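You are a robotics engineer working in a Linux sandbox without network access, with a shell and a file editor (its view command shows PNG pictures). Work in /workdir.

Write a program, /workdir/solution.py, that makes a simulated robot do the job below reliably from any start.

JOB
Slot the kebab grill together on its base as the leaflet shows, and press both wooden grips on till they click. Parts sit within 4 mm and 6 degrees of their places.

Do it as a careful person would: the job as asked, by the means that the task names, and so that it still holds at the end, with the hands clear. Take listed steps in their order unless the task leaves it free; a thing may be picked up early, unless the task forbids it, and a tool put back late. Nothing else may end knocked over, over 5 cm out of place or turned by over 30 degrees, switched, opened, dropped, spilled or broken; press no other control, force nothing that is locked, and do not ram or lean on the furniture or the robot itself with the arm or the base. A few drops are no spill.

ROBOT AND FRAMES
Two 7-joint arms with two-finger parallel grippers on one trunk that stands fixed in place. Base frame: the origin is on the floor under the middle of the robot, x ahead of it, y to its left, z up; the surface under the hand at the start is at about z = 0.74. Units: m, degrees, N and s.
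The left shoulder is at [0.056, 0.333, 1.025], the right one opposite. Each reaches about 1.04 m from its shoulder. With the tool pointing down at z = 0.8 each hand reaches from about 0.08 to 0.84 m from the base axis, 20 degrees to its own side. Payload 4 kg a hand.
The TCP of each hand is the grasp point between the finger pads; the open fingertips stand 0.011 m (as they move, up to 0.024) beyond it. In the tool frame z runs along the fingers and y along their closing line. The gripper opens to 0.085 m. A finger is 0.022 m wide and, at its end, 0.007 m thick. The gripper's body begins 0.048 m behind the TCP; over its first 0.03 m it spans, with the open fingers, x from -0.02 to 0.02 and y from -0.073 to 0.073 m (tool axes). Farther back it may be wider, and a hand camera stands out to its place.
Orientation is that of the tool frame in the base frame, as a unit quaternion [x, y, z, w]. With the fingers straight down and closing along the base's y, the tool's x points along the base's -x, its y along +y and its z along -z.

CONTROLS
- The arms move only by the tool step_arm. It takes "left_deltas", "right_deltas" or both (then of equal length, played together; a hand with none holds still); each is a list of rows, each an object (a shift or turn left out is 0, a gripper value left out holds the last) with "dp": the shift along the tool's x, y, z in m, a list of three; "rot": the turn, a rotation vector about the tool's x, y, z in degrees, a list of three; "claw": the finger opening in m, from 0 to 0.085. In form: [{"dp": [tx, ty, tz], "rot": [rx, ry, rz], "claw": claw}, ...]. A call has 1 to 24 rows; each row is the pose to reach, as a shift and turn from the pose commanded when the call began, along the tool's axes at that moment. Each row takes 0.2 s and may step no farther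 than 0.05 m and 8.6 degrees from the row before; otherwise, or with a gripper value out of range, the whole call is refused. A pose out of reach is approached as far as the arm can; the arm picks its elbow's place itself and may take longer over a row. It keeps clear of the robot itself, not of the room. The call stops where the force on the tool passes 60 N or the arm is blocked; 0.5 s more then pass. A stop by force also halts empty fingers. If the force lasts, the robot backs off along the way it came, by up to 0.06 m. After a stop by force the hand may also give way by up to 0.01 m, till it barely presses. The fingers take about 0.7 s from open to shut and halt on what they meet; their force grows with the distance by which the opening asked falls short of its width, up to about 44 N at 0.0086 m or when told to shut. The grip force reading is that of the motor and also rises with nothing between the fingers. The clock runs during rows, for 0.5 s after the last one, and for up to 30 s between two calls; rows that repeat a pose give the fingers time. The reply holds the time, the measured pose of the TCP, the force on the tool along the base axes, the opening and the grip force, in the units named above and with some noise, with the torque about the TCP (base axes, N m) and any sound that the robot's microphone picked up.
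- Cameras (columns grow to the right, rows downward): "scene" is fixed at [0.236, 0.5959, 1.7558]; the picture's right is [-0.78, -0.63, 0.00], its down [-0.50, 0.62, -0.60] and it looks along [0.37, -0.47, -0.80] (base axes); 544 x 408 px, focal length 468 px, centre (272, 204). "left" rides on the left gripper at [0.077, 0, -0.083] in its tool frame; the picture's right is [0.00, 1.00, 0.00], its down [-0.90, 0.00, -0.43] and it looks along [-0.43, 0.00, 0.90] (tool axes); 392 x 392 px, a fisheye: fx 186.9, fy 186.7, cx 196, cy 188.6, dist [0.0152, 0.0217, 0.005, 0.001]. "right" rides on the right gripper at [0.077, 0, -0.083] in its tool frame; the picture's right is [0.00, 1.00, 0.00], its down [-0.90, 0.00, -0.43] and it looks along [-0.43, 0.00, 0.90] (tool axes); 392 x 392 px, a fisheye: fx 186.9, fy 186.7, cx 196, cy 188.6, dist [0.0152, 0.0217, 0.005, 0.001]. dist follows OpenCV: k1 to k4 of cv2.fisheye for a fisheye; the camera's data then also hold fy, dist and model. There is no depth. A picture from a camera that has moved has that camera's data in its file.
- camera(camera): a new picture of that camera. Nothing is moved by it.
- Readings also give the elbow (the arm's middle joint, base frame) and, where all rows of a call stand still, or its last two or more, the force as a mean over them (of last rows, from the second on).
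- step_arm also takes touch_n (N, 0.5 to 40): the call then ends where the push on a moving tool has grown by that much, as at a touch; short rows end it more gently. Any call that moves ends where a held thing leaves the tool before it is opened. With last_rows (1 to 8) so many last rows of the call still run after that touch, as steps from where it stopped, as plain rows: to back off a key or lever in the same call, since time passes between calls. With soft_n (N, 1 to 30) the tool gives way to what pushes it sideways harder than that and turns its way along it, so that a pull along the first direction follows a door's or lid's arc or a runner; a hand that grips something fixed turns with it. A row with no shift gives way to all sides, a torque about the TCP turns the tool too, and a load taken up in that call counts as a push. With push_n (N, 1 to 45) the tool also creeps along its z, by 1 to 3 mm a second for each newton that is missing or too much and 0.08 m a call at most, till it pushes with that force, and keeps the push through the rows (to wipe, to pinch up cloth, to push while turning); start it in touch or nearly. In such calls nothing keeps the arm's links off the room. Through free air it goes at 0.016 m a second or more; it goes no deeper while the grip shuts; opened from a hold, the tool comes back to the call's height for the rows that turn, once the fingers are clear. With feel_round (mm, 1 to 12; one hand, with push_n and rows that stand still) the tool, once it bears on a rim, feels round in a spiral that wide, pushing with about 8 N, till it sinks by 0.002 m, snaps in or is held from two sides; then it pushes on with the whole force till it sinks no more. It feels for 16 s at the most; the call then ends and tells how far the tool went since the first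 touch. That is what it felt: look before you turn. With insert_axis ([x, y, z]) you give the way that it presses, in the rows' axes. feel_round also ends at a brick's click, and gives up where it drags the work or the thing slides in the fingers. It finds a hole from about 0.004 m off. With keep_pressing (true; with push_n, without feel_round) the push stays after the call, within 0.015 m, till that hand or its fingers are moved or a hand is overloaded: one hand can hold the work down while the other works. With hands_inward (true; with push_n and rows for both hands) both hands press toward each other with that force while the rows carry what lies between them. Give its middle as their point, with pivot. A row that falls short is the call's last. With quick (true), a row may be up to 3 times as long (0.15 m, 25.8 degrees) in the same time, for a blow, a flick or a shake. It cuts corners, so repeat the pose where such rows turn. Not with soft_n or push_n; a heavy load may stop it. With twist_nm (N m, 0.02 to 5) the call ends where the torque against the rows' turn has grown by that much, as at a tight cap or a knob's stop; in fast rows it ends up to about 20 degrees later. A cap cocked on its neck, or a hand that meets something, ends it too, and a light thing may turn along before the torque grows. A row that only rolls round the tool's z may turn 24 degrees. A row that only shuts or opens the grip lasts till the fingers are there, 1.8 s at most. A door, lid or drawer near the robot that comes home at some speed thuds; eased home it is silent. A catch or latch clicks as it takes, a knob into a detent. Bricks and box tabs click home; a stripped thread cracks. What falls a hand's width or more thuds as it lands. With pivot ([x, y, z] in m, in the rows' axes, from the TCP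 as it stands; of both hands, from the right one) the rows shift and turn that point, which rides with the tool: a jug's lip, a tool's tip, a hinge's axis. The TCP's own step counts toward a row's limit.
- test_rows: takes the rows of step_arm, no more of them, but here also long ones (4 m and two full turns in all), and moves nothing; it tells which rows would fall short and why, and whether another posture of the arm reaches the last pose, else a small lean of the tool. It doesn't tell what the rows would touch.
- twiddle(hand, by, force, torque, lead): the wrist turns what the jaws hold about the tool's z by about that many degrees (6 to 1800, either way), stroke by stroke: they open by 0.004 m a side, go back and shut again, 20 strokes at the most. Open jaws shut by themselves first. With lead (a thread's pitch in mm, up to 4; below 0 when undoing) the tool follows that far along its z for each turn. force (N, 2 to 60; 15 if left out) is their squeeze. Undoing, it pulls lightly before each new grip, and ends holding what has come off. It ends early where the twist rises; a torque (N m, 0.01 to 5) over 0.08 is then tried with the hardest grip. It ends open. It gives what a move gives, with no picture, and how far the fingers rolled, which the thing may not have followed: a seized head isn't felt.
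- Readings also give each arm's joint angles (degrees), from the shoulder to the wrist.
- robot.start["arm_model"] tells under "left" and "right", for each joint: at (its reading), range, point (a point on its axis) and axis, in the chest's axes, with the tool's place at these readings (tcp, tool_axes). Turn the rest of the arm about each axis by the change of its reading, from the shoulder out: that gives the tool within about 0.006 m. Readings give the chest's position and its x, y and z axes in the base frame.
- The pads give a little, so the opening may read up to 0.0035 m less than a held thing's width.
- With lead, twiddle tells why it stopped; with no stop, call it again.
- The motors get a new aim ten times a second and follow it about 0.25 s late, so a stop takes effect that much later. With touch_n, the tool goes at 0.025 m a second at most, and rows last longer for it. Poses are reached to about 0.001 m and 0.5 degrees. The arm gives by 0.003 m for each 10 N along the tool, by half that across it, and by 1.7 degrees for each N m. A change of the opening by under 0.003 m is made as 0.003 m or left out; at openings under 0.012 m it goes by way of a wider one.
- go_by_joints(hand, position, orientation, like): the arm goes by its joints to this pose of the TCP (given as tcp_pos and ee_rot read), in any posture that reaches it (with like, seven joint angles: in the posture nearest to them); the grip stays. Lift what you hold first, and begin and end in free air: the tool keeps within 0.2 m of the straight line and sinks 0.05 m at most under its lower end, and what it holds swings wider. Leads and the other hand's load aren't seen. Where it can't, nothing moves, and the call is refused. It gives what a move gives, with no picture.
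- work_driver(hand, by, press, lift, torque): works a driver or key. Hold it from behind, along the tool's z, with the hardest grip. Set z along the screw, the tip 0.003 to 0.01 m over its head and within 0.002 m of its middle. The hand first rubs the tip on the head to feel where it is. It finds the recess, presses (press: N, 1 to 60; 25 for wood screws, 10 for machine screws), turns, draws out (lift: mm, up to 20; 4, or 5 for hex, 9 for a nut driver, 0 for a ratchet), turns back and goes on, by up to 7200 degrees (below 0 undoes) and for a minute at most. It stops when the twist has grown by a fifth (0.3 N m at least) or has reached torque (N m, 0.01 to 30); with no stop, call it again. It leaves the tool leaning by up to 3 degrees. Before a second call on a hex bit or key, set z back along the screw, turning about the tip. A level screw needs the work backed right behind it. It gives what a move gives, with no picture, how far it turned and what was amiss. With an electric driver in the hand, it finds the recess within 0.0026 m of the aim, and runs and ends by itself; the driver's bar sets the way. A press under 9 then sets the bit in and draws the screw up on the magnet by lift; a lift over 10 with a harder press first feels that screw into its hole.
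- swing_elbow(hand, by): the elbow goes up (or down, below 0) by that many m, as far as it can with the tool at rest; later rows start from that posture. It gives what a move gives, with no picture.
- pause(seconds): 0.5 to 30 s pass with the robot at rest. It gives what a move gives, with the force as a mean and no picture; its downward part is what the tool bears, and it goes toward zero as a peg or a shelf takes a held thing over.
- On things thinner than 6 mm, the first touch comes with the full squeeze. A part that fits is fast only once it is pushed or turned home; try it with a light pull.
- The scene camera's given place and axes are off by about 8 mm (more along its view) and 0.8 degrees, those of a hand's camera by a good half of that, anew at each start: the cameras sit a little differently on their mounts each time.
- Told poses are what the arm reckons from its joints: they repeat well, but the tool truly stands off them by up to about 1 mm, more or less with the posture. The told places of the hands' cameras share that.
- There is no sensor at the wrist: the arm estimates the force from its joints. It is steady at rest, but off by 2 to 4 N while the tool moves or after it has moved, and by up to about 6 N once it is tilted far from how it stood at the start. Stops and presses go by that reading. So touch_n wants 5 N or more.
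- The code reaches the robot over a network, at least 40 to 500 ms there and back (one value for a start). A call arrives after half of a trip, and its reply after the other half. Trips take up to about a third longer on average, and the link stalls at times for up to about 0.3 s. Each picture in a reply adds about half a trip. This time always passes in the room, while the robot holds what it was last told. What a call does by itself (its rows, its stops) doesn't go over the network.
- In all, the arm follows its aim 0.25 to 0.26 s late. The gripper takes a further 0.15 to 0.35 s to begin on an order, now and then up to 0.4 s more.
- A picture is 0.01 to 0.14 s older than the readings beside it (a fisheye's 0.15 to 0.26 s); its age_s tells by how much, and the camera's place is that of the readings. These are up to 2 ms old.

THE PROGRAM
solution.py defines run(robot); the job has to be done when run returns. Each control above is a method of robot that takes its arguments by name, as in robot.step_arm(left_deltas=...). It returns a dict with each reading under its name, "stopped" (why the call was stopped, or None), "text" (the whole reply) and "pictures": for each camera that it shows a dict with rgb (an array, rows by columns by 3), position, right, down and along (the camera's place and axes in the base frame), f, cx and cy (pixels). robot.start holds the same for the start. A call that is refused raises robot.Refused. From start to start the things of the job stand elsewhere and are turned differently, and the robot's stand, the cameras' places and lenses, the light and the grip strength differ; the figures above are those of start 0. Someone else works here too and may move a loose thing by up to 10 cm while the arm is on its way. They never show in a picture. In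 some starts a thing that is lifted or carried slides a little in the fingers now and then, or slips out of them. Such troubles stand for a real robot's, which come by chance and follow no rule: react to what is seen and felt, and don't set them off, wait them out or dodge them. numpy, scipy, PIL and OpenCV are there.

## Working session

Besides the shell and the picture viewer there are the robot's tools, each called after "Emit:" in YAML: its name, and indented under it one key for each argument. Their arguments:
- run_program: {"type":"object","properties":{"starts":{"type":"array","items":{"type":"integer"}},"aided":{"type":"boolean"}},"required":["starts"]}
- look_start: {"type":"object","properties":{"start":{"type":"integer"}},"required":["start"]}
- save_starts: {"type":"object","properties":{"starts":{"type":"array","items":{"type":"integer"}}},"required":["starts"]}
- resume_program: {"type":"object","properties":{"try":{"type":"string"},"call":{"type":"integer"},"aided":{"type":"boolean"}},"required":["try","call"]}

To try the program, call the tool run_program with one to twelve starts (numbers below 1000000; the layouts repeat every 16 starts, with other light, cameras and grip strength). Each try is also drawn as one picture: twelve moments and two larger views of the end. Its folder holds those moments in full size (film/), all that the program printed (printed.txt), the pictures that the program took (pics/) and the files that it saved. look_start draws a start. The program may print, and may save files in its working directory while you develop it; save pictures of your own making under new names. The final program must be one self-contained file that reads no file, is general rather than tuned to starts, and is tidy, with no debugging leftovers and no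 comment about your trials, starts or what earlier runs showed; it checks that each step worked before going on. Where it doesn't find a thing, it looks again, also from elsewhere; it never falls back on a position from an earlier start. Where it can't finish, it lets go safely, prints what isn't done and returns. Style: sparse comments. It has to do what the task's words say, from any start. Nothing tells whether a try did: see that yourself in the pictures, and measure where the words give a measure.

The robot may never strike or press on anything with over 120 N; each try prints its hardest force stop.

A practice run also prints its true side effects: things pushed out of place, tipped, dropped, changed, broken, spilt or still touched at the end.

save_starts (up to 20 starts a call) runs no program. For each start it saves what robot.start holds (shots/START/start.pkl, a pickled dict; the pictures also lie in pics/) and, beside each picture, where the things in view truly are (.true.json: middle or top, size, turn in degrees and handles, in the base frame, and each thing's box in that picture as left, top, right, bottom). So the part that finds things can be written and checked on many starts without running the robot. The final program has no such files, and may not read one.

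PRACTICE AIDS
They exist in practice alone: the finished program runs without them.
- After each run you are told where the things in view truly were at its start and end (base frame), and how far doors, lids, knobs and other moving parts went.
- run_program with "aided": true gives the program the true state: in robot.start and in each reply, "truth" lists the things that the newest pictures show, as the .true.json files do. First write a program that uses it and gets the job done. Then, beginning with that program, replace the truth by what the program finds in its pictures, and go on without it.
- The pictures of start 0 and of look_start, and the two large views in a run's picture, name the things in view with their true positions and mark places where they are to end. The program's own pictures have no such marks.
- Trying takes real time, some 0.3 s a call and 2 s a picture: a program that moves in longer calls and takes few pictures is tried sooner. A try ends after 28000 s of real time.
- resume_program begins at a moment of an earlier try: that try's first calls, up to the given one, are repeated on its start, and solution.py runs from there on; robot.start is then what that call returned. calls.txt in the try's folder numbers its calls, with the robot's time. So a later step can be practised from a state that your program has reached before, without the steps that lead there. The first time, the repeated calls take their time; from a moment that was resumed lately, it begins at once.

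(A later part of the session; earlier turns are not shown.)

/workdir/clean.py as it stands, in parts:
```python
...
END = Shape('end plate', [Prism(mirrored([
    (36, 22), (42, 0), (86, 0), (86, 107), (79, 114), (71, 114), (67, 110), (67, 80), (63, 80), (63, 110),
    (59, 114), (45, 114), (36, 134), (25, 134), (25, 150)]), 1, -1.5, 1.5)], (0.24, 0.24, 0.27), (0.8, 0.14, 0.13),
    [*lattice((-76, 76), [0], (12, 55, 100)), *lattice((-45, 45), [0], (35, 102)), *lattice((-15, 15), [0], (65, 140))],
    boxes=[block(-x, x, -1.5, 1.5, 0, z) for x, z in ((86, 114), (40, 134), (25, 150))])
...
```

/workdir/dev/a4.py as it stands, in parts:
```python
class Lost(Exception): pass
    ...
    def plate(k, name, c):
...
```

```bash
cd /workdir; cat > dev/r.sh <<'E'
#!/bin/bash
# rescue lines of runs
for r in "$@"; do echo "== $r"; grep -a "DROP\|fallen\|rescue\|hand_over\|hanging\|\* \|SETBACK\|<take\|>install\|GIVEUP\|BUG" /workdir/runs/$r/log.txt | grep -av "TROUBLE\|wood\|as much as was asked" | sed -E "s/; the commanded pose is now the measured one//; s/stopped in row//; s/\[\('grill base.*\(' end plate'/END/; s/, \('side plate.*//; s/  +/ /g" | cut -c1-${W:-210}; done
E
chmod +x dev/r.sh; dev/r.sh 048_start101 048_start102 048_start103
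```

```text
== 048_start101
 177.2 <take left end [0.646 0.392 0.827] y90 w3 lean0 c0.0 gap 0.0027 force 20.9 span 0.613 [ -6. 45. 1. 68. 0. 67. -84.]
 177.2 >install left end [0.646 0.392 0.827] y90 w3 lean0 c0.0 P[-0.115 0. 0.012] y90
 181.3 * left [0.6311 0.3053 1.0645] F [0.9 0.2 0.6] gap 0.018 ['heard: thud'] [ 1. 38. -4. 49. 3. 93. -75.]
 184.7 DROP end plate [0.6312 0.3046 1.0644]
 184.7 SETBACK Trouble('dropped on purpose') END, [0.602, 0.343, 0.812], -5.0, 18)
 291.1 fallen end plate ('end [0.603 0.344 0.812] y85', '0.74', True, 'err [ 0.8 1.1 -0.4] t18/18')
 291.1 >rescue left end [0.603 0.344 0.812] y85 w3 lean47 c8.3
 349.2 <take left end [0.603 0.345 0.813] y85 w3 lean48 c8.3 gap 0.0027 force 21.0 span 0.520 [34. 51. 4. 91. 53. 61. 20.]
 349.2 >hand_over left end [0.603 0.345 0.813] y85 w3 lean112 c8.3 right end [0.58 0.05 1.004] y-83 w3 lean63 c0.0
 378.9 hanging #20 slid [ -2.6 -0.4 -29.3] [ -1.2 -14.8 0.2] 0.64 err [ 25. -19.9 -29.6] t50/56
 378.9 <hand_over left end [0.603 0.345 0.813] y85 w3 lean98 c8.3 cpu 1
 378.9 SETBACK Trouble('the end plate cannot be brought into a fitting hold') END, [0.535, 0.035, 1.031], 149.0, 50)
 526.4 fallen end plate ('end [0.612 0.331 0.861] y80', '0.81', True, 'err [-0.4 2.7 1.6] t36/37')
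 526.4 >rescue left end [0.612 0.331 0.861] y80 w3 lean26 c7.0
 584.1 <take left end [0.612 0.329 0.86 ] y80 w3 lean26 c7.0 gap 0.0027 force 21.0 span 0.476 [ 22. 28. 7. 101. 28. 38. 48.]
 584.1 >hand_over left end [0.612 0.329 0.86 ] y80 w3 lean53 c7.0 right end [ 0.58 -0.1 1.004] y-113 w3 lean63 c0.0
 606.0 hanging #32 slid [-1.1 0.4 -9.4] [-1.2 -4.7 0. ] 0.62 err [ 27.4 -11.1 -21.2] t51/60
 606.0 <hand_over left end [0.612 0.329 0.86 ] y80 w3 lean49 c7.0 cpu 1
 606.0 SETBACK Trouble('the end plate cannot be brought into a fitting hold') END, [0.545, -0.096, 1.021], 119.0, 51)
 751.0 fallen end plate ('end [0.684 0.316 0.771] y39', '0.89', True, 'err [-0.4 2.4 1.4] t80/81')
 751.0 >rescue left end [0.684 0.316 0.771] y39 w3 lean10 c3.7
 803.4 <take left end [0.684 0.316 0.772] y39 w3 lean10 c3.7 gap 0.0032 force 20.8 span 0.645 [ 13. 58. 5. 58. 6. 67. -49.]
 803.4 >hand_over left end [0.684 0.316 0.772] y39 w3 lean10 c3.7 right end [ 0.48 -0.1 1.005] y-150 w3 lean0 c0.0
 820.2 * left [ 0.5047 -0.0473 0.9932] F [-0.6 1.7 -1.7] gap 0.0 [' 24 (left hand): the held thing left the tool'] [-32. 89. -82. 120. 28. -14. 150.]
 820.2 SETBACK Trouble('the part slipped out of the fingers') END, [0.687, -0.329, 0.774], 137.0, 72)
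 834.2 GIVEUP
== 048_start102
 162.8 <take none 0 gap 0.0461
 222.3 <take none 0 gap 0.0464
 293.1 <take left base[0.679 0.121 0.759] y90 w3 lean0 c0.0 gap 0.0029 force 22.0 span 0.579 [23. 51. 0. 77. -0. 51. 67.]
 333.4 <take left end [0.747 0.44 0.828] y90 w3 lean20 c2.9 gap 0.0029 force 21.7 span 0.704 [ 3. 63. 12. 34. 10. 83. -89.]
 333.4 >install left end [0.747 0.44 0.828] y90 w3 lean20 c2.9 P[-0.115 0. 0.012] y90
 338.1 * left [0.7063 0.2989 1.065 ] F [0.6 0.7 1. ] gap 0.018 ['heard: thud'] [ 12. 48. 7. 32. 9. 96. -67.]
 340.9 DROP end plate [0.7065 0.2989 1.065 ]
 340.9 SETBACK Trouble('dropped on purpose') END, [0.731, 0.205, 0.767], 178.0, 104)
 445.6 fallen end plate ('end [0.732 0.205 0.768] y-129', '0.91', True, 'err [0.9 0.4 1.1] t104/105')
 445.6 >rescue left end [0.732 0.205 0.768] y-129 w3 lean23 c5.1
 500.3 <take left end [0.731 0.205 0.77 ] y-129 w3 lean23 c5.1 gap 0.0029 force 21.4 span 0.678 [ 23. 64. 1. 46. 21. 78. 106.]
 500.3 >hand_over left end [0.731 0.205 0.77 ] y-129 w3 lean23 c5.1 right end [ 0.48 -0.1 1.005] y150 w3 lean0 c0.0
 510.4 * left [ 0.5037 -0.0022 1.0175] F [ 0.4 -0.7 -1.4] gap 0.0 ['heard: thud, thud, thud', ' 21 (left hand): the held thing left the tool'] [-34. 58. -72. 103. -20. 28. 174.]
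 510.4 SETBACK Trouble('the part slipped out of the fingers') END, [0.234, -0.086, 0.064], 22.0, 92)
 511.5 * left [ 0.5031 -0.002 1.0298] F [-0.6 -1.1 -0.6] gap 0.0 ['heard: thud'] [-34. 57. -74. 103. -18. 29. 171.]
 618.1 fallen end plate ('end [0.622 0.079 0.779] y0', '0.78', True, 'err [ -60.2 -360.9 -48.1] t0/89')
 618.1 >rescue left end [0.622 0.079 0.779] y0 w3 lean3 c2.6
 663.4 <take none 1 gap 0.0202
 663.4 >rescue left end [0.624 0.079 0.772] y1 w3 lean3 c2.6
 705.3 <take none 2 gap 0.0202
 705.3 >rescue left end [0.626 0.077 0.773] y-0 w18 lean0 c3.0
 740.5 <take none 3 gap 0.0349
 740.5 >rescue left end [0.621 0.083 0.782] y0 w18 lean1 c3.0
 782.8 <take none 4 gap 0.0349
 782.8 >rescue left end [0.62 0.078 0.783] y1 w18 lean2 c3.1
 822.8 <take none 5 gap 0.0349
 822.8 >rescue left end [0.62 0.083 0.783] y0 w18 lean1 c3.0
 872.5 <take none 6 gap 0.0349
 872.5 >rescue left end [0.622 0.077 0.774] y-1 w3 lean3 c3.6
 904.1 <take none 7 gap 0.0202
 904.1 >rescue left end [0.621 0.077 0.769] y2 w3 lean4 c3.6
 929.8 <take none 7 gap 0.0202
 958.9 <take left end [0.683 0.441 0.827] y90 w3 lean0 c0.0 gap 0.0029 force 22.0 span 0.656 [-10. 52. 0. 54. -0. 74. -79.]
 958.9 >install left end [0.683 0.441 0.827] y90 w3 lean0 c0.0 P[-0.115 0. 0.012] y90
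== 048_start103
 192.1 <take left end [0.597 0.241 0.827] y90 w3 lean0 c0.0 gap 0.0027 force 20.8 span 0.570 [ 10. 40. 2. 79. -1. 61. -99.]
 192.1 >install left end [0.597 0.241 0.827] y90 w3 lean0 c0.0 P[0.115 0. 0.012] y90
 196.7 * left [0.6048 0.1789 1.0651] F [-0.4 -1.2 -1.1] gap 0.0181 ['heard: thud'] [ 14. 37. -3. 51. 2. 92. -80.]
 200.0 DROP end plate [0.6046 0.179 1.0644]
 200.0 SETBACK Trouble('dropped on purpose') END, [0.701, 0.179, 0.748], 170.0, 95)
 316.9 fallen end plate ('end [0.702 0.179 0.749] y-100', '0.96', True, 'err [ 1.4 -0.1 0.6] t95/95')
 316.9 >rescue left end [0.702 0.179 0.749] y-100 w3 lean5 c2.6
 376.7 <take left end [0.703 0.184 0.753] y-101 w3 lean8 c2.6 gap 0.0032 force 21.2 span 0.677 [ 16. 65. 2. 46. -5. 77. -92.]
 376.7 >hand_over left end [0.703 0.184 0.753] y-101 w3 lean8 c2.6 right end [ 0.48 -0.1 1.005] y150 w3 lean0 c0.0
 386.2 * left [0.6319 0.125 1.0285] F [ 1.5 -1. -1.7] gap 0.0 ['heard: thud, thud', 'stopped (left hand): the held thing left the tool'] [ 19. 39. 3. 54. -6. 82. -77.]
 386.2 SETBACK Trouble('the part slipped out of the fingers') END, [0.6, 0.031, 0.773], -103.0, 93)
 503.4 fallen end plate ('end [0.602 0.031 0.774] y87', '0.89', True, 'err [1.6 0.4 1.3] t93/93')
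 503.4 >rescue left end [0.602 0.031 0.774] y87 w3 lean21 c2.3
 563.2 <take left end [0.601 0.032 0.774] y87 w3 lean20 c2.3 gap 0.0027 force 20.6 span 0.582 [ 19. 51. -7. 76. -18. 51. -99.]
 563.2 >hand_over left end [0.601 0.032 0.774] y87 w3 lean20 c2.3 right end [ 0.48 -0.1 1.005] y0 w3 lean0 c0.0
 587.8 hanging #30 slid [ 0.3 -0. 1.8] [-0.5 -1.8 0.2] 0.75 err [ 1. 1.2 -0.7] t1/1
 598.6 * left [ 0.4294 -0.018 0.9719] F [ 0.1 -0.4 -1.1] gap 0.0199 ['the left upper arm leant on something, up to 85 N', 'hardest press of base, trunk or arm so far: 82 N', 'stops so far: 1', ' 8 (left hand): 
 598.6 * SHORT left from [ 0.4385 -0.0732 0.9719] to [0.4388 0.0268 0.9719] [-0. -1. -0.] at [ 0.4294 -0.018 0.9719] [-0.03 -1. 0.01] off 1.7 11 [-35. 80. -66. 118. -65. 28. 70.] [ -1. 52. 0. 119. -89. 90. 81.]
 598.6 SETBACK Trouble('the left arm was held up: 8 (left hand): the arm was blocked (upper arm on something outside)') END, [0.478, -0.101, 1.002], -92.0, 0)
 600.4 * left [ 0.4303 -0.0181 1.0299] F [-0.9 -3.4 -3.2] gap 0.0199 ['the left upper arm leant on something, up to 14 N', 'hardest press of base, trunk or arm so far: 82 N', 'stops so far: 1'] [-36. 73. -70. 1
 605.6 * left [0.2796 0.5203 1.0801] F [ 1.6 -0.9 -1.8] gap 0.0199 ['hardest press of base, trunk or arm so far: 82 N', 'stops so far: 1'] [-41. -3. -0. 103. 0. 80. 11.]
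 606.8 * left [0.2801 0.5202 1.08 ] F [ 1.1 -0.7 -1.7] gap 0.0199 ['hardest press of base, trunk or arm so far: 82 N', 'stops so far: 1'] [-41. -3. -0. 103. 0. 80. 11.]
 609.8 * right [0.5674 0.0041 1.0663] F [-1. 0.7 -5. ] gap 0.0027 ['hardest press of base, trunk or arm so far: 82 N', 'stops so far: 1'] [ 33. 45. 0. 35. -0. 100. -35.]
 612.3 * right [0.5672 0.0043 0.9535] F [-0.2 0. -5.7] gap 0.0027 ['hardest press of base, trunk or arm so far: 82 N', 'stops so far: 1'] [ 33. 45. 0. 55. 0. 80. -35.]
 614.1 * right [0.5676 0.0041 0.924 ] F [-0.4 0.2 -4.5] gap 0.0027 ['hardest press of base, trunk or arm so far: 82 N', 'stops so far: 1'] [ 33. 46. -0. 59. 0. 74. -35.]
 615.4 * right [0.5674 0.0041 0.9219] F [ 1. 0.5 -4.4] gap 0.0027 ['hardest press of base, trunk or arm so far: 82 N', 'stops so far: 1'] [ 33. 46. -0. 59. 0. 74. -35.]
 616.6 * right [0.567 0.0041 0.9192] F [-1.1 1.4 -3.8] gap 0.0027 ['hardest press of base, trunk or arm so far: 82 N', 'stops so far: 1'] [ 33. 47. 0. 59. 0. 74. -35.]
 617.8 * right [0.5678 0.0044 0.9161] F [-0.2 1.4 -5.1] gap 0.0027 ['hardest press of base, trunk or arm so far: 82 N', 'stops so far: 1'] [ 33. 46. -0. 60. 0. 73. -35.]
 619.0 * right [0.567 0.0042 0.9119] F [ 0.8 1.5 -3.3] gap 0.0027 ['hardest press of base, trunk or arm so far: 82 N', 'stops so far: 1'] [ 33. 47. -0. 60. 0. 73. -35.]
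 620.2 * right [0.5674 0.0041 0.911 ] F [ 0.1 1.2 -3.1] gap 0.0027 ['hardest press of base, trunk or arm so far: 82 N', 'stops so far: 1'] [ 33. 47. 0. 60. 0. 73. -35.]
 621.4 * right [0.5674 0.0038 0.907 ] F [ 0.7 -0.4 -2.9] gap 0.0027 ['hardest press of base, trunk or arm so far: 82 N', 'stops so far: 1'] [ 33. 47. -0. 61. 0. 72. -35.]
 622.6 * right [0.5667 0.0043 0.9041] F [ 0.9 -0.2 -3.7] gap 0.0027 ['hardest press of base, trunk or arm so far: 82 N', 'stops so far: 1'] [ 33. 47. 0. 60. 0. 72. -35.]
 624.2 * right [0.5668 0.0043 0.9039] F [-2.6 -1.1 0.9] gap 0.0279 ['hardest press of base, trunk or arm so far: 82 N', 'stops so far: 1'] [ 33. 47. 0. 61. 0. 72. -35.]
 626.2 * right [0.5671 0.004 1.0308] F [-1.4 -0.2 0.1] gap 0.0279 ['hardest press of base, trunk or arm so far: 82 N', 'stops so far: 1'] [ 33. 44. 0. 43. 0. 93. -35.]
 630.4 * right [ 0.28 -0.5201 1.0803] F [-0.1 1.8 0.5] gap 0.0279 ['hardest press of base, trunk or arm so far: 82 N', 'stops so far: 1'] [-30. -3. 11. 103. 0. 80. 11.]
 631.6 * right [ 0.2798 -0.5201 1.0803] F [0.2 2.2 0.2] gap 0.0279 ['hardest press of base, trunk or arm so far: 82 N', 'stops so far: 1'] [-30. -3. 11. 103. 0. 80. 10.]
 632.8 * left [0.2803 0.52 1.08 ] F [ 0.6 -1.2 -1.3] gap 0.0199 ['hardest press of base, trunk or arm so far: 82 N', 'stops so far: 1'] [-41. -3. -0. 103. 0. 80. 11.]
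 635.8 * left [0.5905 0.3215 1.0797] F [ 0.2 -0.3 -1.9] gap 0.0199 ['hardest press of base, trunk or arm so far: 82 N', 'stops so far: 1'] [ 1. 16. -0. 85. 0. 59. -1.]
 637.0 * left [0.5892 0.3225 1.0803] F [ 0.4 0.1 -2.3] gap 0.0 ['hardest press of base, trunk or arm so far: 82 N', 'stops so far: 1'] [ 1. 16. -0. 85. 1. 59. -1.]
 638.2 * left [0.5902 0.3219 1.0799] F [ 0.6 0.4 -1.1] gap 0.0 ['hardest press of base, trunk or arm so far: 82 N', 'stops so far: 1'] [ 1. 16. -0. 85. 0. 59. -1.]
 639.5 * left [0.5902 0.3219 1.0801] F [ 0.5 0.4 -1.1] gap 0.0 ['hardest press of base, trunk or arm so far: 82 N', 'stops so far: 1'] [ 1. 16. -0. 85. 0. 59. -1.]
 640.7 * left [0.5902 0.322 1.08 ] F [ 0.6 0.7 -1.5] gap 0.0 ['hardest press of base, trunk or arm so far: 82 N', 'stops so far: 1'] [ 1. 16. -0. 85. 0. 59. -1.]
 642.4 * left [0.5902 0.322 1.08 ] F [ 0.6 0.8 -1.5] gap 0.0 ['hardest press of base, trunk or arm so far: 82 N', 'stops so far: 1'] [ 1. 16. -0. 85. 0. 59. -1.]
 648.9 * left [0.5302 0.2717 1.0302] F [ 0.7 -0.8 -0.2] gap 0.0 ['hardest press of base, trunk or arm so far: 82 N', 'stops so far: 1'] [ 10. 24. 1. 78. 5. 79. -111.]
 650.1 * left [0.5298 0.2719 1.0001] F [ 1.1 0.1 -0.9] gap 0.0 ['hardest press of base, trunk or arm so far: 82 N', 'stops so far: 1'] [ 11. 26. 1. 82. 5. 74. -111.]
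 651.3 * left [0.5297 0.2723 0.9997] F [ 0.9 -0.8 -0.7] gap 0.0 ['hardest press of base, trunk or arm so far: 82 N', 'stops so far: 1'] [ 10. 26. 1. 82. 4. 74. -111.]
 652.5 * left [0.5297 0.2722 0.9997] F [ 1. -0.7 -0.7] gap 0.0 ['hardest press of base, trunk or arm so far: 82 N', 'stops so far: 1'] [ 10. 26. 1. 82. 4. 74. -111.]
 653.8 * left [0.5307 0.2717 1. ] F [ 0.6 -0.3 -0.7] gap 0.0 ['hardest press of base, trunk or arm so far: 82 N', 'stops so far: 1'] [ 11. 26. 1. 82. 5. 74. -111.]
 655.5 * left [0.5305 0.2716 1.0307] F [ 1.8 0.3 -0.7] gap 0.0 ['hardest press of base, trunk or arm so far: 82 N', 'stops so far: 1'] [ 11. 24. 1. 78. 5. 79. -110.]
 658.9 * left [0.4801 0.1119 1.0298] F [ 0.3 0.3 -0.7] gap 0.0 ['hardest press of base, trunk or arm so far: 82 N', 'stops so far: 1'] [ 40. 12. 0. 101. 24. 52. -62.]
 660.3 * left [0.4799 0.1124 1.0001] F [ 0.9 -1.3 -1.4] gap 0.0 ['hardest press of base, trunk or arm so far: 82 N', 'stops so far: 1'] [ 40. 14. 0. 105. 26. 47. -65.]
 662.0 * left [0.4799 0.1124 1.0301] F [ 1.4 -2.1 -2.4] gap 0.0 ['hardest press of base, trunk or arm so far: 82 N', 'stops so far: 1'] [ 39. 12. -0. 101. 24. 52. -62.]
 672.1 * left [0.6494 0.2318 1.0295] F [-0.2 -1.6 -1.4] gap 0.0 ['hardest press of base, trunk or arm so far: 82 N', 'stops so far: 1'] [ 9. 42. -2. 47. 2. 90. 120.]
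 673.3 * left [0.6502 0.2316 1.0007] F [ 0.4 -3.1 -0.6] gap 0.0 ['hardest press of base, trunk or arm so far: 82 N', 'stops so far: 1'] [ 9. 43. -0. 52. 0. 86. 121.]
 674.5 * left [0.6507 0.2328 0.9997] F [-0.4 -2.8 -0.3] gap 0.0 ['hardest press of base, trunk or arm so far: 82 N', 'stops so far: 1'] [ 9. 43. -0. 52. 0. 85. 120.]
 675.7 * left [0.65 0.2311 1.0004] F [-0.8 -2.2 -1.4] gap 0.0 ['hardest press of base, trunk or arm so far: 82 N', 'stops so far: 1'] [ 9. 43. -0. 52. 0. 86. 120.]
 676.9 * left [0.6494 0.232 0.9992] F [-0.9 -3.5 -1.2] gap 0.0 ['hardest press of base, trunk or arm so far: 82 N', 'stops so far: 1'] [ 9. 42. -0. 53. 0. 84. 121.]
 678.6 * left [0.6494 0.232 1.0308] F [ 0.4 -2.4 -1.8] gap 0.0 ['hardest press of base, trunk or arm so far: 82 N', 'stops so far: 1'] [ 9. 42. -1. 48. 0. 90. 121.]
 685.1 * left [0.2795 0.5203 1.0797] F [ 2.6 -1.1 -1.7] gap 0.0 ['hardest press of base, trunk or arm so far: 82 N', 'stops so far: 1'] [-32. -3. 9. 103. 0. 80. 11.]
 686.3 * left [0.2809 0.5198 1.0797] F [ 2.1 -1.1 -0.5] gap 0.0 ['hardest press of base, trunk or arm so far: 82 N', 'stops so far: 1'] [-32. -3. 8. 103. 1. 80. 10.]
 687.5 * right [ 0.2802 -0.5201 1.0803] F [-1.6 1.2 -1.7] gap 0.0279 ['hardest press of base, trunk or arm so far: 82 N', 'stops so far: 1'] [-30. -3. 11. 103. 0. 80. 10.]
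 690.6 * right [ 0.5902 -0.2178 1.0803] F [-0.1 2.1 0. ] gap 0.0279 ['hardest press of base, trunk or arm so far: 82 N', 'stops so far: 1'] [ 14. 18. -1. 82. 6. 61. -17.]
 692.3 * right [ 0.5899 -0.2183 1.0803] F [0.4 1.4 0.1] gap 0.0 ['hardest press of base, trunk or arm so far: 82 N', 'stops so far: 1'] [ 14. 18. -1. 82. 6. 61. -17.]
 693.5 * right [ 0.59 -0.2174 1.0792] F [-0.4 2.4 0.1] gap 0.0 ['hardest press of base, trunk or arm so far: 82 N', 'stops so far: 1'] [ 13. 18. -2. 82. 6. 60. -16.]
 694.7 * right [ 0.5899 -0.2187 1.0807] F [-0.3 1.2 -0.1] gap 0.0 ['hardest press of base, trunk or arm so far: 82 N', 'stops so far: 1'] [ 14. 18. -1. 82. 6. 61. -17.]
 695.9 * right [ 0.5903 -0.2175 1.0795] F [-1. 0.3 0.2] gap 0.0 ['hardest press of base, trunk or arm so far: 82 N', 'stops so far: 1'] [ 14. 18. -1. 82. 6. 61. -17.]
 697.6 * right [ 0.5903 -0.2175 1.0797] F [-1. 0.3 0.2] gap 0.0 ['hardest press of base, trunk or arm so far: 82 N', 'stops so far: 1'] [ 14. 18. -1. 82. 6. 61. -17.]
 703.9 * right [ 0.5301 -0.1679 1.0305] F [-2.2 0.1 1. ] gap 0.0 ['hardest press of base, trunk or arm so far: 82 N', 'stops so far: 1'] [ 22. 28. 2. 72. 4. 82. -121.]
 705.1 * right [ 0.5303 -0.1681 0.9998] F [-0.9 -0.6 -0.1] gap 0.0 ['hardest press of base, trunk or arm so far: 82 N', 'stops so far: 1'] [ 23. 30. 2. 76. 3. 77. -122.]
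 706.8 * right [ 0.5297 -0.1683 1.0302] F [-0.5 0.2 -0.7] gap 0.0 ['hardest press of base, trunk or arm so far: 82 N', 'stops so far: 1'] [ 23. 29. 2. 72. 3. 82. -122.]
 710.4 * right [ 0.48 -0.0081 1.0303] F [-0.5 0.7 -0.2] gap 0.0 ['hardest press of base, trunk or arm so far: 82 N', 'stops so far: 1'] [ 48. 22. -2. 88. 26. 60. -71.]
 711.6 * right [ 0.4798 -0.0075 0.9999] F [-0.8 2.2 0. ] gap 0.0 ['hardest press of base, trunk or arm so far: 82 N', 'stops so far: 1'] [ 49. 23. -1. 91. 27. 55. -74.]
 712.8 * right [ 0.48 -0.0077 0.9999] F [-0.8 2.3 0.2] gap 0.0 ['hardest press of base, trunk or arm so far: 82 N', 'stops so far: 1'] [ 49. 23. -1. 91. 27. 55. -74.]
 714.6 * right [ 0.4801 -0.0088 1.0299] F [-0.2 2.1 0.6] gap 0.0 ['hardest press of base, trunk or arm so far: 82 N', 'stops so far: 1'] [ 49. 22. -2. 88. 26. 60. -71.]
 724.8 * right [ 0.6502 -0.1278 1.0303] F [0. 2.2 0.2] gap 0.0 ['hardest press of base, trunk or arm so far: 82 N', 'stops so far: 1'] [ 18. 48. -1. 36. 1. 96. 111.]
 726.0 * right [ 0.6495 -0.1284 1. ] F [-0.3 1.1 -0.4] gap 0.0 ['hardest press of base, trunk or arm so far: 82 N', 'stops so far: 1'] [ 18. 47. -1. 43. 1. 90. 111.]
 727.2 * right [ 0.6499 -0.1273 1. ] F [-0.8 0.8 -0.7] gap 0.0 ['hardest press of base, trunk or arm so far: 82 N', 'stops so far: 1'] [ 18. 47. -1. 43. 1. 90. 111.]
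 728.4 * right [ 0.6504 -0.129 0.9997] F [-1.2 0.4 -1.6] gap 0.0 ['hardest press of base, trunk or arm so far: 82 N', 'stops so far: 1'] [ 18. 47. -1. 43. 1. 90. 111.]
 729.6 * right [ 0.65 -0.1273 1.0006] F [-1.8 -0.5 0. ] gap 0.0 ['hardest press of base, trunk or arm so far: 82 N', 'stops so far: 1'] [ 18. 48. -1. 42. 1. 90. 111.]
 731.3 * right [ 0.65 -0.1273 1.0295] F [-0.7 0.1 1. ] gap 0.0 ['hardest press of base, trunk or arm so far: 82 N', 'stops so far: 1'] [ 18. 48. -2. 36. 1. 96. 111.]
 737.3 * right [ 0.2791 -0.5201 1.0802] F [-1.4 0.4 0.8] gap 0.0 ['hardest press of base, trunk or arm so far: 82 N', 'stops so far: 1'] [-31. -3. 10. 103. 0. 80. 10.]
 738.5 * right [ 0.2814 -0.5194 1.0803] F [ 0.9 -1. 1.5] gap 0.0 ['hardest press of base, trunk or arm so far: 82 N', 'stops so far: 1'] [-31. -3. 9. 103. 1. 80. 10.]
 738.5 fallen end plate ('end [0.573 0.067 0.765] y170', '0.90', True, 'err [1.4 0.3 1. ] t107/107')
 738.5 >rescue left end [0.573 0.067 0.765] y170 w3 lean17 c3.2
 769.7 * left [0.2808 0.5199 1.0798] F [ 1.9 -1.8 -1.1] gap 0.0 ['hardest press of base, trunk or arm so far: 82 N', 'stops so far: 1'] [-32. -3. 8. 103. 1. 80. 10.]
 773.0 * left [0.5931 0.1747 1.0299] F [ 0.7 -0.3 0.8] gap 0.0 ['hardest press of base, trunk or arm so far: 82 N', 'stops so far: 1'] [16. 35. -1. 60. 1. 85. -6.]
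 774.4 * left [0.5928 0.1764 0.98 ] F [-1.5 -0.3 -3.3] gap 0.0199 ['hardest press of base, trunk or arm so far: 82 N', 'stops so far: 1'] [15. 36. -1. 68. 0. 76. -6.]
 775.6 * left [0.5933 0.175 0.9803] F [-1.1 0.2 -3.6] gap 0.0199 ['hardest press of base, trunk or arm so far: 82 N', 'stops so far: 1'] [16. 36. -1. 67. 0. 76. -6.]
 777.0 * left [0.5927 0.1758 0.9803] F [-1. -0.5 -3.2] gap 0.0199 ['hardest press of base, trunk or arm so far: 82 N', 'stops so far: 1'] [16. 36. -1. 68. 0. 76. -6.]
 778.2 * left [0.5928 0.1753 0.98 ] F [-0.8 -0.5 -2.8] gap 0.0199 ['hardest press of base, trunk or arm so far: 82 N', 'stops so far: 1'] [16. 37. -1. 67. 1. 77. -6.]
 781.0 * left [0.5318 0.0572 0.9702] F [-0.2 0.3 -3.7] gap 0.0199 ['hardest press of base, trunk or arm so far: 82 N', 'stops so far: 1'] [ 15. 33. -9. 78. -14. 66. -7.]
 782.8 * left [0.5303 0.0565 0.8191] F [-0.1 -1.9 1.2] gap 0.0199 ['hardest press of base, trunk or arm so far: 82 N', 'stops so far: 1'] [ 14. 44. -10. 89. -15. 45. -1.]
 784.0 * left [0.532 0.0569 0.8207] F [ 0. -1.5 1.3] gap 0.0199 ['hardest press of base, trunk or arm so far: 82 N', 'stops so far: 1'] [ 15. 44. -9. 89. -14. 45. -2.]
 785.2 * left [0.5307 0.0566 0.8196] F [ 0.7 -0.5 2. ] gap 0.0199 ['hardest press of base, trunk or arm so far: 82 N', 'stops so far: 1'] [ 14. 44. -10. 89. -14. 45. -1.]
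 786.4 * left [0.531 0.0569 0.8204] F [-0.6 -0.3 0. ] gap 0.0199 ['hardest press of base, trunk or arm so far: 82 N', 'stops so far: 1'] [ 15. 44. -10. 89. -14. 44. -1.]
 788.2 * left [0.5317 0.0571 0.8194] F [-0.4 -0.4 0.2] gap 0.0199 ['hardest press of base, trunk or arm so far: 82 N', 'stops so far: 1'] [ 14. 45. -10. 88. -15. 46. -1.]
 789.4 * left [0.5319 0.0573 0.8211] F [-0.6 -1.3 0.5] gap 0.0199 ['hardest press of base, trunk or arm so far: 82 N', 'stops so far: 1'] [ 14. 45. -10. 88. -15. 46. -1.]
 790.6 * left [0.5319 0.0561 0.8199] F [-0.2 -1.9 0.4] gap 0.0199 ['hardest press of base, trunk or arm so far: 82 N', 'stops so far: 1'] [ 15. 45. -10. 88. -14. 46. -1.]
 791.8 * left [0.532 0.0566 0.8195] F [ 0.6 -1.2 1. ] gap 0.0199 ['hardest press of base, trunk or arm so far: 82 N', 'stops so far: 1'] [ 14. 45. -10. 88. -15. 46. -2.]
 795.5 * left [0.5301 0.0509 0.7989] F [ 0.9 -2. 1.2] gap 0.0027 ['hardest press of base, trunk or arm so far: 82 N', 'stops so far: 1'] [ 15. 47. -10. 88. -15. 44. -1.]
 795.5 <take left end [0.575 0.068 0.765] y170 w3 lean17 c3.2 gap 0.0027 force 20.9 span 0.531 [ 15. 47. -10. 88. -15. 44. -1.]
 795.5 >hand_over left end [0.575 0.068 0.765] y170 w3 lean17 c3.2 right end [ 0.48 -0.1 1.005] y0 w3 lean0 c0.0
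 799.1 * left [0.5301 0.0514 0.8257] F [ 1.2 -2.7 -3.5] gap 0.0032 ['hardest press of base, trunk or arm so far: 82 N', 'stops so far: 1'] [ 15. 44. -10. 88. -14. 47. -2.]
 801.3 * left [0.5302 0.0505 1.0505] F [ 0.4 -0.6 -4.7] gap 0.0032 ['hardest press of base, trunk or arm so far: 82 N', 'stops so far: 1'] [ 16. 31. -9. 66. -13. 80. -12.]
 801.3 * left [0.5302 0.0505 1.0505] F [ 0.4 -0.6 -4.7] gap 0.0032 ['hardest press of base, trunk or arm so far: 82 N', 'stops so far: 1'] [ 16. 31. -9. 66. -13. 80. -12.]
 807.2 * left [ 0.5251 -0.0237 1.0148] F [-0.3 -1.6 -3.7] gap 0.0032 ['hardest press of base, trunk or arm so far: 82 N', 'stops so far: 1'] [-23. 50. -58. 94. -31. 38. 119.]
 811.2 * left [ 0.522 -0.0728 0.9916] F [ 3.2 -1.4 -4.3] gap 0.0032 ['hardest press of base, trunk or arm so far: 82 N', 'stops so far: 1'] [-28. 101. -95. 100. 29. 19. 160.]
 812.4 * left [ 0.5198 -0.0732 0.9715] F [ 1.1 -1.2 -3. ] gap 0.0032 ['hardest press of base, trunk or arm so far: 82 N', 'stops so far: 1'] [-28. 105. -95. 100. 35. 20. 158.]
 813.6 * right [ 0.2813 -0.5195 1.0803] F [ 0.8 -0.4 -0.1] gap 0.0 ['hardest press of base, trunk or arm so far: 82 N', 'stops so far: 1'] [-31. -3. 10. 103. 1. 80. 10.]
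 817.4 * right [ 0.4802 -0.0998 1.1647] F [-0.7 0.3 -0.8] gap 0.0 ['hardest press of base, trunk or arm so far: 82 N', 'stops so far: 1'] [ 28. 24. -1. 54. 0. 102. -29.]
 819.1 * right [ 0.4796 -0.1002 1.1637] F [ 0.2 -0.1 1.1] gap 0.0279 ['hardest press of base, trunk or arm so far: 82 N', 'stops so far: 1'] [ 28. 24. -1. 55. 0. 101. -29.]
 820.3 * right [ 0.4804 -0.0995 1.164 ] F [0.6 0.5 1.1] gap 0.0279 ['hardest press of base, trunk or arm so far: 82 N', 'stops so far: 1'] [ 28. 24. -1. 54. 0. 102. -29.]
 821.5 * right [ 0.4801 -0.1007 1.1638] F [-0.5 0.1 0. ] gap 0.0279 ['hardest press of base, trunk or arm so far: 82 N', 'stops so far: 1'] [ 28. 24. -0. 55. 0. 102. -29.]
 822.7 * right [ 0.4796 -0.0996 1.1644] F [ 0.5 -0.2 0.3] gap 0.0279 ['hardest press of base, trunk or arm so far: 82 N', 'stops so far: 1'] [ 28. 24. -1. 54. 0. 102. -29.]
 822.7 hanging #42 slid [ 1.8 -0.1 1.4] [ 0.3 0.4 -0.2] 0.79 err [0.7 0.8 0.4] t1/1
 828.0 * right [ 0.4818 -0.0998 1.0628] F [-0.5 -0.5 0.1] gap 0.0279 ['hardest press of base, trunk or arm so far: 82 N', 'stops so far: 1'] [ 28. 23. -1. 74. 0. 82. -29.]
 829.6 * right [ 0.4818 -0.1 1.0629] F [-0.9 -0.2 0.4] gap 0.0027 ['hardest press of base, trunk or arm so far: 82 N', 'stops so far: 1'] [ 28. 23. -1. 74. 0. 82. -29.]
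 831.2 * left [ 0.5202 -0.0732 0.9716] F [ 1.9 -2.1 0.6] gap 0.0199 ['hardest press of base, trunk or arm so far: 82 N', 'stops so far: 1'] [-27. 105. -95. 100. 35. 21. 158.]
 834.9 * left [ 0.5074 -0.0223 0.9699] F [-0.2 -0.3 -1.5] gap 0.0199 ['the left forearm leant on something, up to 65 N', 'hardest press of base, trunk or arm so far: 82 N', 'stops so far: 2', ' 11 (left hand): 
 834.9 * SHORT left from [ 0.5202 -0.0732 0.9716] to [0.5203 0.0268 0.9719] [-0. -1. -0.] at [ 0.5074 -0.0223 0.9699] [-0.04 -1. -0.01] off 2.3 12 [-34. 106. -97. 102. 34. 29. 158.] [ -1. 55. 0. 103. -89. 90. -
 834.9 SETBACK Trouble('the left arm was held up: 11 (left hand): the arm was blocked (forearm on something outside)') END, [0.48, -0.099, 1.002], 90.0, 0)
 836.8 * left [ 0.5075 -0.022 1.0303] F [ 1.5 -3.5 -3.4] gap 0.0199 ['hardest press of base, trunk or arm so far: 82 N', 'stops so far: 2'] [ -33. 99. -100. 102. 32. 28. 153.]
 845.7 * left [0.28 0.5203 1.0802] F [ 0.9 -1.6 -2.1] gap 0.0199 ['hardest press of base, trunk or arm so far: 82 N', 'stops so far: 2'] [-50. -2. -8. 102. -0. 80. 12.]
 847.0 * left [0.2799 0.5194 1.08 ] F [ 0.7 -1.2 -2. ] gap 0.0199 ['hardest press of base, trunk or arm so far: 82 N', 'stops so far: 2'] [-50. -2. -8. 102. -0. 80. 11.]
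 849.4 * right [0.5305 0.0517 1.0657] F [-0.1 1.4 -4.7] gap 0.0027 ['hardest press of base, trunk or arm so far: 82 N', 'stops so far: 2'] [ 39. 45. -1. 36. 1. 99. -40.]
 851.2 * right [0.5305 0.0505 0.9537] F [-1.3 0.7 -4.1] gap 0.0027 ['hardest press of base, trunk or arm so far: 82 N', 'stops so far: 2'] [ 38. 45. -1. 56. 1. 79. -40.]
 853.0 * right [0.5306 0.0512 0.9242] F [-0.6 0.2 -2.7] gap 0.0027 ['hardest press of base, trunk or arm so far: 82 N', 'stops so far: 2'] [ 38. 46. -1. 60. 1. 74. -40.]
 854.2 * right [0.5307 0.0513 0.9227] F [-1.7 0.6 -2.4] gap 0.0027 ['hardest press of base, trunk or arm so far: 82 N', 'stops so far: 2'] [ 38. 46. -1. 60. 1. 74. -40.]
 855.4 * right [0.5309 0.0513 0.9187] F [ 0.2 1.1 -3.4] gap 0.0027 ['hardest press of base, trunk or arm so far: 82 N', 'stops so far: 2'] [ 38. 46. -1. 60. 1. 74. -40.]
 856.6 * right [0.5293 0.0509 0.9158] F [-0.2 0. -2.7] gap 0.0027 ['hardest press of base, trunk or arm so far: 82 N', 'stops so far: 2'] [ 38. 46. -1. 60. 1. 74. -40.]
 857.8 * right [0.5319 0.051 0.9133] F [-1.2 -1.8 -4.7] gap 0.0027 ['hardest press of base, trunk or arm so far: 82 N', 'stops so far: 2'] [ 38. 46. -1. 60. 1. 73. -40.]
 859.0 * right [0.5301 0.0511 0.9103] F [-0.9 -0.9 -5.7] gap 0.0027 ['hardest press of base, trunk or arm so far: 82 N', 'stops so far: 2'] [ 38. 46. -1. 62. 1. 72. -40.]
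 860.2 * right [0.531 0.0507 0.9069] F [-1.1 1.5 -4. ] gap 0.0027 ['hardest press of base, trunk or arm so far: 82 N', 'stops so far: 2'] [ 38. 47. -1. 61. 1. 72. -40.]
 861.5 * right [0.53 0.0513 0.9036] F [ 0. 1.9 -3.6] gap 0.0027 ['hardest press of base, trunk or arm so far: 82 N', 'stops so far: 2'] [ 38. 47. -1. 61. 1. 72. -40.]
 863.0 * right [0.5302 0.0512 0.9044] F [-0.5 1.2 1.3] gap 0.0279 ['hardest press of base, trunk or arm so far: 82 N', 'stops so far: 2'] [ 38. 47. -1. 61. 1. 72. -40.]
 865.0 * right [0.5302 0.0504 1.0294] F [-2.3 0.2 1. ] gap 0.0279 ['hardest press of base, trunk or arm so far: 82 N', 'stops so far: 2'] [ 39. 44. -1. 44. 1. 92. -39.]
 869.6 * right [ 0.2803 -0.52 1.0799] F [-0.7 0.7 -0.3] gap 0.0279 ['hardest press of base, trunk or arm so far: 82 N', 'stops so far: 2'] [-31. -3. 9. 103. 1. 80. 10.]
 870.8 * right [ 0.2804 -0.5197 1.0799] F [-0.6 0.5 -0.2] gap 0.0279 ['hardest press of base, trunk or arm so far: 82 N', 'stops so far: 2'] [-31. -3. 9. 103. 1. 80. 10.]
 870.8 GIVEUP
```

```bash
cd /workdir && dev/r.sh 048_start100 048_start105 048_start106 048_start108 048_start109 048_start110 048_start111
```

```text
== 048_start100
 179.6 <take left end [0.597 0.29 0.827] y90 w3 lean1 c0.0 gap 0.0027 force 41.0 span 0.567 [ 5. 39. 2. 80. -1. 61. -94.]
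 179.6 >install left end [0.597 0.29 0.827] y90 w3 lean1 c0.0 P[-0.115 0. 0.012] y90
 185.2 * left [0.5395 0.2112 1.0651] F [-1.1 -0.8 0.1] gap 0.018 ['heard: thud'] [ 7. 26. -12. 70. 5. 85. -51.]
 186.9 * left [0.5397 0.2116 1.0648] F [-1.2 -0.7 0.2] gap 0.018 ['heard: thud'] [ 7. 26. -12. 70. 5. 85. -51.]
 188.3 DROP end plate [0.5397 0.2115 1.0649]
 188.3 SETBACK Trouble('dropped on purpose') END, [0.788, 0.262, 0.748], -41.0, 95)
 298.0 fallen end plate None
 298.0 SETBACK Trouble('the end plate is not to be seen') END, [0.788, 0.262, 0.748], -41.0, 95)
 438.4 fallen end plate ('end [0.789 0.261 0.749] y49', '0.91', True, 'err [ 1. -0.8 1.4] t95/95')
 438.4 >rescue left end [0.789 0.261 0.749] y49 w3 lean16 c3.9
 495.7 <take left end [0.789 0.261 0.75 ] y49 w3 lean16 c3.9 gap 0.0027 force 41.0 span 0.671 [ 13. 65. -3. 49. 16. 55. 109.]
 495.7 >hand_over left end [0.789 0.261 0.75 ] y49 w3 lean16 c3.9 right end [ 0.48 -0.1 1.005] y180 w3 lean0 c0.0
 521.6 hanging #28 slid [0.1 0.8 2.1] [-1.6 2.8 -0.6] 0.91 err [1. 1.8 1.2] t1/1
 532.5 <hand_over right end [ 0.481 -0.1 1.005] y-177 w3 lean1 c0.0 cpu 1
 532.5 >install right end [ 0.481 -0.1 1.005] y-177 w3 lean1 c0.0 P[-0.115 0. 0.012] y90
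 561.2 hanging #30 slid [2.4 0.8 0.3] [ 0. -0.2 -0.2] 0.85 err [0.6 0.4 1.6] t1/1
== 048_start105
 172.3 <take left base[0.601 0.115 0.757] y77 w3 lean0 c0.0 gap 0.0032 force 32.9 span 0.642 [ 34. 59. -1. 59. 1. 62. -22.]
 213.7 <take left end [0.647 0.44 0.827] y90 w3 lean0 c0.0 gap 0.0027 force 32.9 span 0.620 [-10. 46. 1. 66. -1. 68. -79.]
 213.7 >install left end [0.647 0.44 0.827] y90 w3 lean0 c0.0 P[-0.115 0. 0.012] y90
 218.6 * left [0.6171 0.2411 1.0642] F [-0.4 -0.8 1.6] gap 0.018 ['heard: thud, thud'] [ 5. 37. -9. 52. 6. 92. -58.]
 221.4 DROP end plate [0.6174 0.2413 1.064 ]
 221.4 SETBACK Trouble('dropped on purpose') END, [0.729, 0.28, 0.761], -121.0, 91)
 326.2 fallen end plate ('end [0.73 0.28 0.763] y63', '0.91', True, 'err [ 1. -0.2 1.7] t91/91')
 326.2 >rescue left end [0.73 0.28 0.763] y63 w3 lean13 c3.2
 373.6 <take left end [0.73 0.28 0.762] y63 w3 lean12 c3.2 gap 0.0032 force 32.2 span 0.663 [ -0. 62. -2. 52. -9. 73. -61.]
 373.6 >hand_over left end [0.73 0.28 0.762] y63 w3 lean12 c3.2 right end [ 0.48 -0.1 1.005] y0 w3 lean0 c0.0
 400.9 hanging #23 slid [-0.5 0.6 1.9] [-0.2 0.3 0.2] 0.85 err [ 0.1 0.6 -0.2] t1/0
 411.2 <hand_over right end [ 0.48 -0.098 1.005] y0 w3 lean0 c0.0 cpu 1
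 411.2 >install right end [ 0.48 -0.098 1.005] y0 w3 lean0 c0.0 P[-0.115 0. 0.012] y90
 437.4 hanging #25 slid [-0.5 0.7 0.8] [ 0.1 -0. -0.2] 0.84 err [ 0.1 -1.3 0.1] t1/1
== 048_start106
 189.7 <take left end [0.646 0.34 0.827] y90 w3 lean0 c0.0 gap 0.0028 force 25.5 span 0.611 [ -0. 45. 2. 68. -1. 67. -88.]
 189.7 >install left end [0.646 0.34 0.827] y90 w3 lean0 c0.0 P[-0.115 0. 0.012] y90
 194.5 * left [0.6065 0.1954 1.0642] F [ 2.1 -0.2 -0.5] gap 0.0179 ['heard: thud'] [ 12. 36. -5. 52. 3. 92. -75.]
 197.7 DROP end plate [0.6065 0.1955 1.0646]
 197.7 SETBACK Trouble('dropped on purpose') END, [0.616, 0.042, 0.773], 179.0, 86)
 317.5 fallen end plate ('end [0.616 0.043 0.774] y163', '0.90', True, 'err [0.3 0.9 1.1] t86/86')
 317.5 >rescue left end [0.616 0.043 0.774] y163 w3 lean16 c2.4
 373.9 <take left end [0.616 0.042 0.775] y162 w3 lean15 c2.4 gap 0.0028 force 25.7 span 0.666 [21. 62. -2. 51. -4. 82. -4.]
 373.9 >hand_over left end [0.616 0.042 0.775] y162 w3 lean15 c2.4 right end [ 0.48 -0.1 1.005] y150 w3 lean0 c0.0
 394.1 hanging #20 slid [-0.3 0.2 1.1] [ 0.1 -0.2 0.2] 0.80 err [1. 0.6 1.1] t0/0
 405.3 <hand_over right end [ 0.482 -0.099 1.005] y150 w3 lean0 c0.0 cpu 1
 405.3 >install right end [ 0.482 -0.099 1.005] y150 w3 lean0 c0.0 P[-0.115 0. 0.012] y90
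 434.1 hanging #22 slid [0.2 0.5 0.1] [ 0. 0.2 -0.1] 0.90 err [0.3 0.4 0.7] t0/0
== 048_start108
 174.9 <take right base[ 0.597 -0.008 0.758] y17 w3 lean0 c0.0 gap 0.0027 force 27.9 span 0.482 [33. 42. 0. 99. -1. 38. 74.]
 221.1 <take left end [0.646 0.29 0.827] y90 w3 lean0 c0.0 gap 0.0027 force 27.3 span 0.613 [ 4. 45. 1. 68. -1. 67. -94.]
 221.1 >install left end [0.646 0.29 0.827] y90 w3 lean0 c0.0 P[-0.115 0. 0.012] y90
 226.8 * left [0.5675 0.1417 1.0638] F [ 1. 2. -0.4] gap 0.0181 ['heard: thud'] [ 14. 33. -14. 58. 8. 89. -47.]
 229.8 DROP end plate [0.5675 0.1418 1.0638]
 229.8 SETBACK Trouble('dropped on purpose') END, [0.599, 0.1, 0.766], -71.0, 73)
 335.4 fallen end plate ('end [0.6 0.1 0.768] y26', '0.93', True, 'err [ 0.6 -0.2 1.9] t73/73')
 335.4 >rescue right end [0.6 0.1 0.768] y26 w18 lean3 c5.0
 389.8 <take right end [0.598 0.101 0.768] y25 w18 lean4 c5.0 gap 0.0181 force 30.5 span 0.675 [45. 64. 2. 47. 1. 70. 71.]
 389.8 >hand_over right end [0.598 0.101 0.768] y25 w18 lean4 c5.0 left end [0.48 0.05 1.005] y180 w3 lean0 c0.0
 417.6 hanging #23 slid [ 3.4 -1.1 2.1] [-0.4 20.5 3.2] 0.80 err [-0.2 -0.2 2.3] t21/20
 417.6 <hand_over right end [0.598 0.101 0.768] y25 w18 lean24 c5.0 cpu 1
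 417.6 >hand_over right end [0.598 0.101 0.768] y25 w18 lean24 c5.0 left end [0.48 0.05 0.999] y-150 w3 lean25 c0.0
 440.1 hanging #25 slid [-0.8 1.5 1.3] [-0.4 0.8 0.1] 0.82 err [ 0.1 -1.8 1.3] t26/26
 450.3 <hand_over left end [0.479 0.048 0.998] y-150 w3 lean26 c0.0 cpu 1
 450.3 >install left end [0.479 0.048 0.998] y-150 w3 lean26 c0.0 P[-0.115 0. 0.012] y90
 480.3 hanging #27 slid [-1.3 0.2 1. ] [ 0.1 -0.6 0.2] 0.81 err [-1. -1.3 1.7] t1/0
== 048_start109
 163.7 <take none 0 gap 0.0461
 239.3 <take left base[0.715 0.042 0.758] y177 w3 lean0 c0.0 gap 0.0029 force 26.9 span 0.584 [28. 52. -1. 76. 2. 52. 62.]
 283.2 <take left end [0.746 0.341 0.827] y90 w3 lean0 c2.2 gap 0.0029 force 26.8 span 0.705 [ -0. 62. 2. 33. -2. 85. -88.]
 283.2 >install left end [0.746 0.341 0.827] y90 w3 lean0 c2.2 P[0.115 0. 0.012] y90
 291.6 DROP end plate [0.6541 0.2295 1.0641]
 291.6 SETBACK Trouble('dropped on purpose') END, [0.781, 0.27, 0.77], -3.0, 109)
 395.6 fallen end plate ('end [0.782 0.272 0.769] y-63', '0.88', True, 'err [ 0.7 1.6 -0.8] t109/109')
 395.6 >rescue left end [0.782 0.272 0.769] y-63 w18 lean16 c6.1
 444.4 <take left end [0.781 0.271 0.771] y-64 w18 lean16 c6.1 gap 0.018 force 30.1 span 0.676 [ 13. 63. 7. 47. 10. 69. -39.]
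 444.4 >hand_over left end [0.781 0.271 0.771] y-64 w18 lean16 c6.1 right end [ 0.48 -0.1 0.999] y180 w3 lean25 c0.0
 455.2 * left [0.5975 0.0645 1.0318] F [2.2 0.3 2.6] gap 0.0079 ['heard: thud, thud', ' 24 (left hand): the held thing left the tool'] [-24. 45. -47. 83. -30. 52. 58.]
 455.2 SETBACK Trouble('the part slipped out of the fingers') END, [0.484, 0.033, 0.777], 178.0, 73)
 556.8 fallen end plate ('end [0.438 0.042 0.753] y-21', '0.87', True, 'err [-1.3 1.2 0.5] t99/99')
 556.8 >rescue left end [0.438 0.042 0.753] y-21 w3 lean33 c3.1
 611.0 <take left end [0.437 0.042 0.754] y-22 w3 lean34 c3.1 gap 0.0032 force 26.7 span 0.357 [ 80. 46. 46. 125. 48. -7. -82.]
 611.0 >hand_over left end [0.437 0.042 0.754] y-22 w3 lean34 c3.1 right end [ 0.48 -0.1 1.005] y0 w3 lean0 c0.0
 632.8 hanging #37 slid [-0.5 1.5 3.4] [-1.2 0.4 -0.5] 0.89 err [-1.2 2.7 0.7] t0/1
 642.7 <hand_over right end [ 0.479 -0.097 1.006] y0 w3 lean1 c0.0 cpu 1
 642.7 >install right end [ 0.479 -0.097 1.006] y0 w3 lean1 c0.0 P[0.115 0. 0.012] y90
 671.7 hanging #39 slid [-1.1 0.4 0.1] [ 0.1 -0.3 -0.2] 0.81 err [ 0.1 -0.5 0.9] t0/0
== 048_start110
 178.2 <take left end [0.646 0.389 0.827] y90 w3 lean10 c0.5 gap 0.0029 force 31.1 span 0.610 [ 1. 45. 3. 69. 8. 66. -92.]
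 178.2 >install left end [0.646 0.389 0.827] y90 w3 lean10 c0.5 P[-0.115 0. 0.012] y90
 182.2 * left [0.6439 0.358 1.0648] F [ 1.3 -0.4 -1.3] gap 0.018 ['heard: thud'] [ 4. 40. 4. 46. 7. 94. -85.]
 185.3 DROP end plate [0.6438 0.3578 1.0639]
 185.3 SETBACK Trouble('dropped on purpose') END, [0.643, 0.393, 0.827], 0.0, 2)
 297.9 fallen end plate ('end [0.642 0.393 0.827] y90', '0.86', False, 'err [-0.7 0.1 -0. ] t2/2')
 333.5 <take left end [0.581 0.389 0.827] y90 w3 lean10 c0.5 gap 0.0029 force 30.9 span 0.549 [ 3. 38. 5. 84. 9. 58. -93.]
 333.5 >install left end [0.581 0.389 0.827] y90 w3 lean10 c0.5 P[-0.115 0. 0.012] y90
== 048_start111
 157.9 <take none 0 gap 0.046
 242.1 <take left base[0.658 0.042 0.758] y171 w3 lean1 c0.0 gap 0.0027 force 26.8 span 0.526 [ 30. 46. -0. 90. 0. 44. -112.]
 280.2 <take left end [0.697 0.341 0.828] y90 w3 lean40 c2.0 gap 0.0027 force 26.5 span 0.671 [ 23. 61. 16. 49. 25. 82. -110.]
 280.2 >install left end [0.697 0.341 0.828] y90 w3 lean40 c2.0 P[-0.115 0. 0.012] y90
 287.5 DROP end plate [0.6966 0.3321 1.0179]
 287.5 SETBACK Trouble('dropped on purpose') END, [0.78, 0.333, 0.748], -180.0, 95)
 393.3 fallen end plate ('end [0.783 0.334 0.75 ] y90', '0.86', True, 'err [2.6 1.2 1.7] t95/95')
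 393.3 >rescue left end [0.783 0.334 0.75 ] y90 w18 lean10 c4.2
 447.8 <take left end [0.782 0.335 0.75 ] y90 w18 lean10 c4.2 gap 0.018 force 28.6 span 0.641 [ 2. 60. -3. 59. 4. 51. -5.]
 447.8 >hand_over left end [0.782 0.335 0.75 ] y90 w18 lean10 c4.2 right end [ 0.48 -0.1 1.005] y0 w3 lean0 c0.0
 472.8 hanging #27 slid [ 3.7 0.4 -5.9] [ 0.5 -73.1 1.2] 0.90 err [ 0.6 1.9 -0.5] t73/73
 472.8 <hand_over left end [0.782 0.335 0.75 ] y90 w18 lean83 c4.2 cpu 1
 472.8 SETBACK Trouble('the end plate cannot be brought into a fitting hold') END, [0.478, -0.129, 0.972], -93.0, 73)
 490.0 * left [ 0.6342 -0.0809 1.0924] F [ 2.7 -0.1 2.7] gap 0.008 ['heard: thud', 'stopped (left hand): the held thing left the tool'] [-15. 60. -63. 71. -27. 43. 91.]
 603.1 fallen end plate ('end [ 0.687 -0.097 0.764] y-4', '0.92', True, 'err [ 0.3 -0.6 1.2] t101/101')
 603.1 >rescue right end [ 0.687 -0.097 0.764] y-4 w3 lean11 c3.7
 658.1 <take right end [ 0.686 -0.097 0.764] y-5 w3 lean11 c3.7 gap 0.0027 force 26.5 span 0.614 [ 17. 55. -5. 67. -6. 52. -21.]
 658.1 >hand_over right end [ 0.686 -0.097 0.764] y-5 w3 lean11 c3.7 left end [0.48 0.05 1.005] y180 w3 lean0 c0.0
 684.1 hanging #39 slid [1.4 0.4 0.6] [ 0.1 -0.8 -0.3] 0.80 err [ 0.1 -0.6 0.6] t0/0
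 694.2 <hand_over left end [0.48 0.049 1.006] y179 w3 lean0 c0.0 cpu 1
 694.2 >install left end [0.48 0.049 1.006] y179 w3 lean0 c0.0 P[0.115 0. 0.012] y90
 728.5 hanging #41 slid [3.1 0.2 2.3] [-0.2 1. -0.2] 0.80 err [ 0.5 -1.9 2.9] t1/1
```

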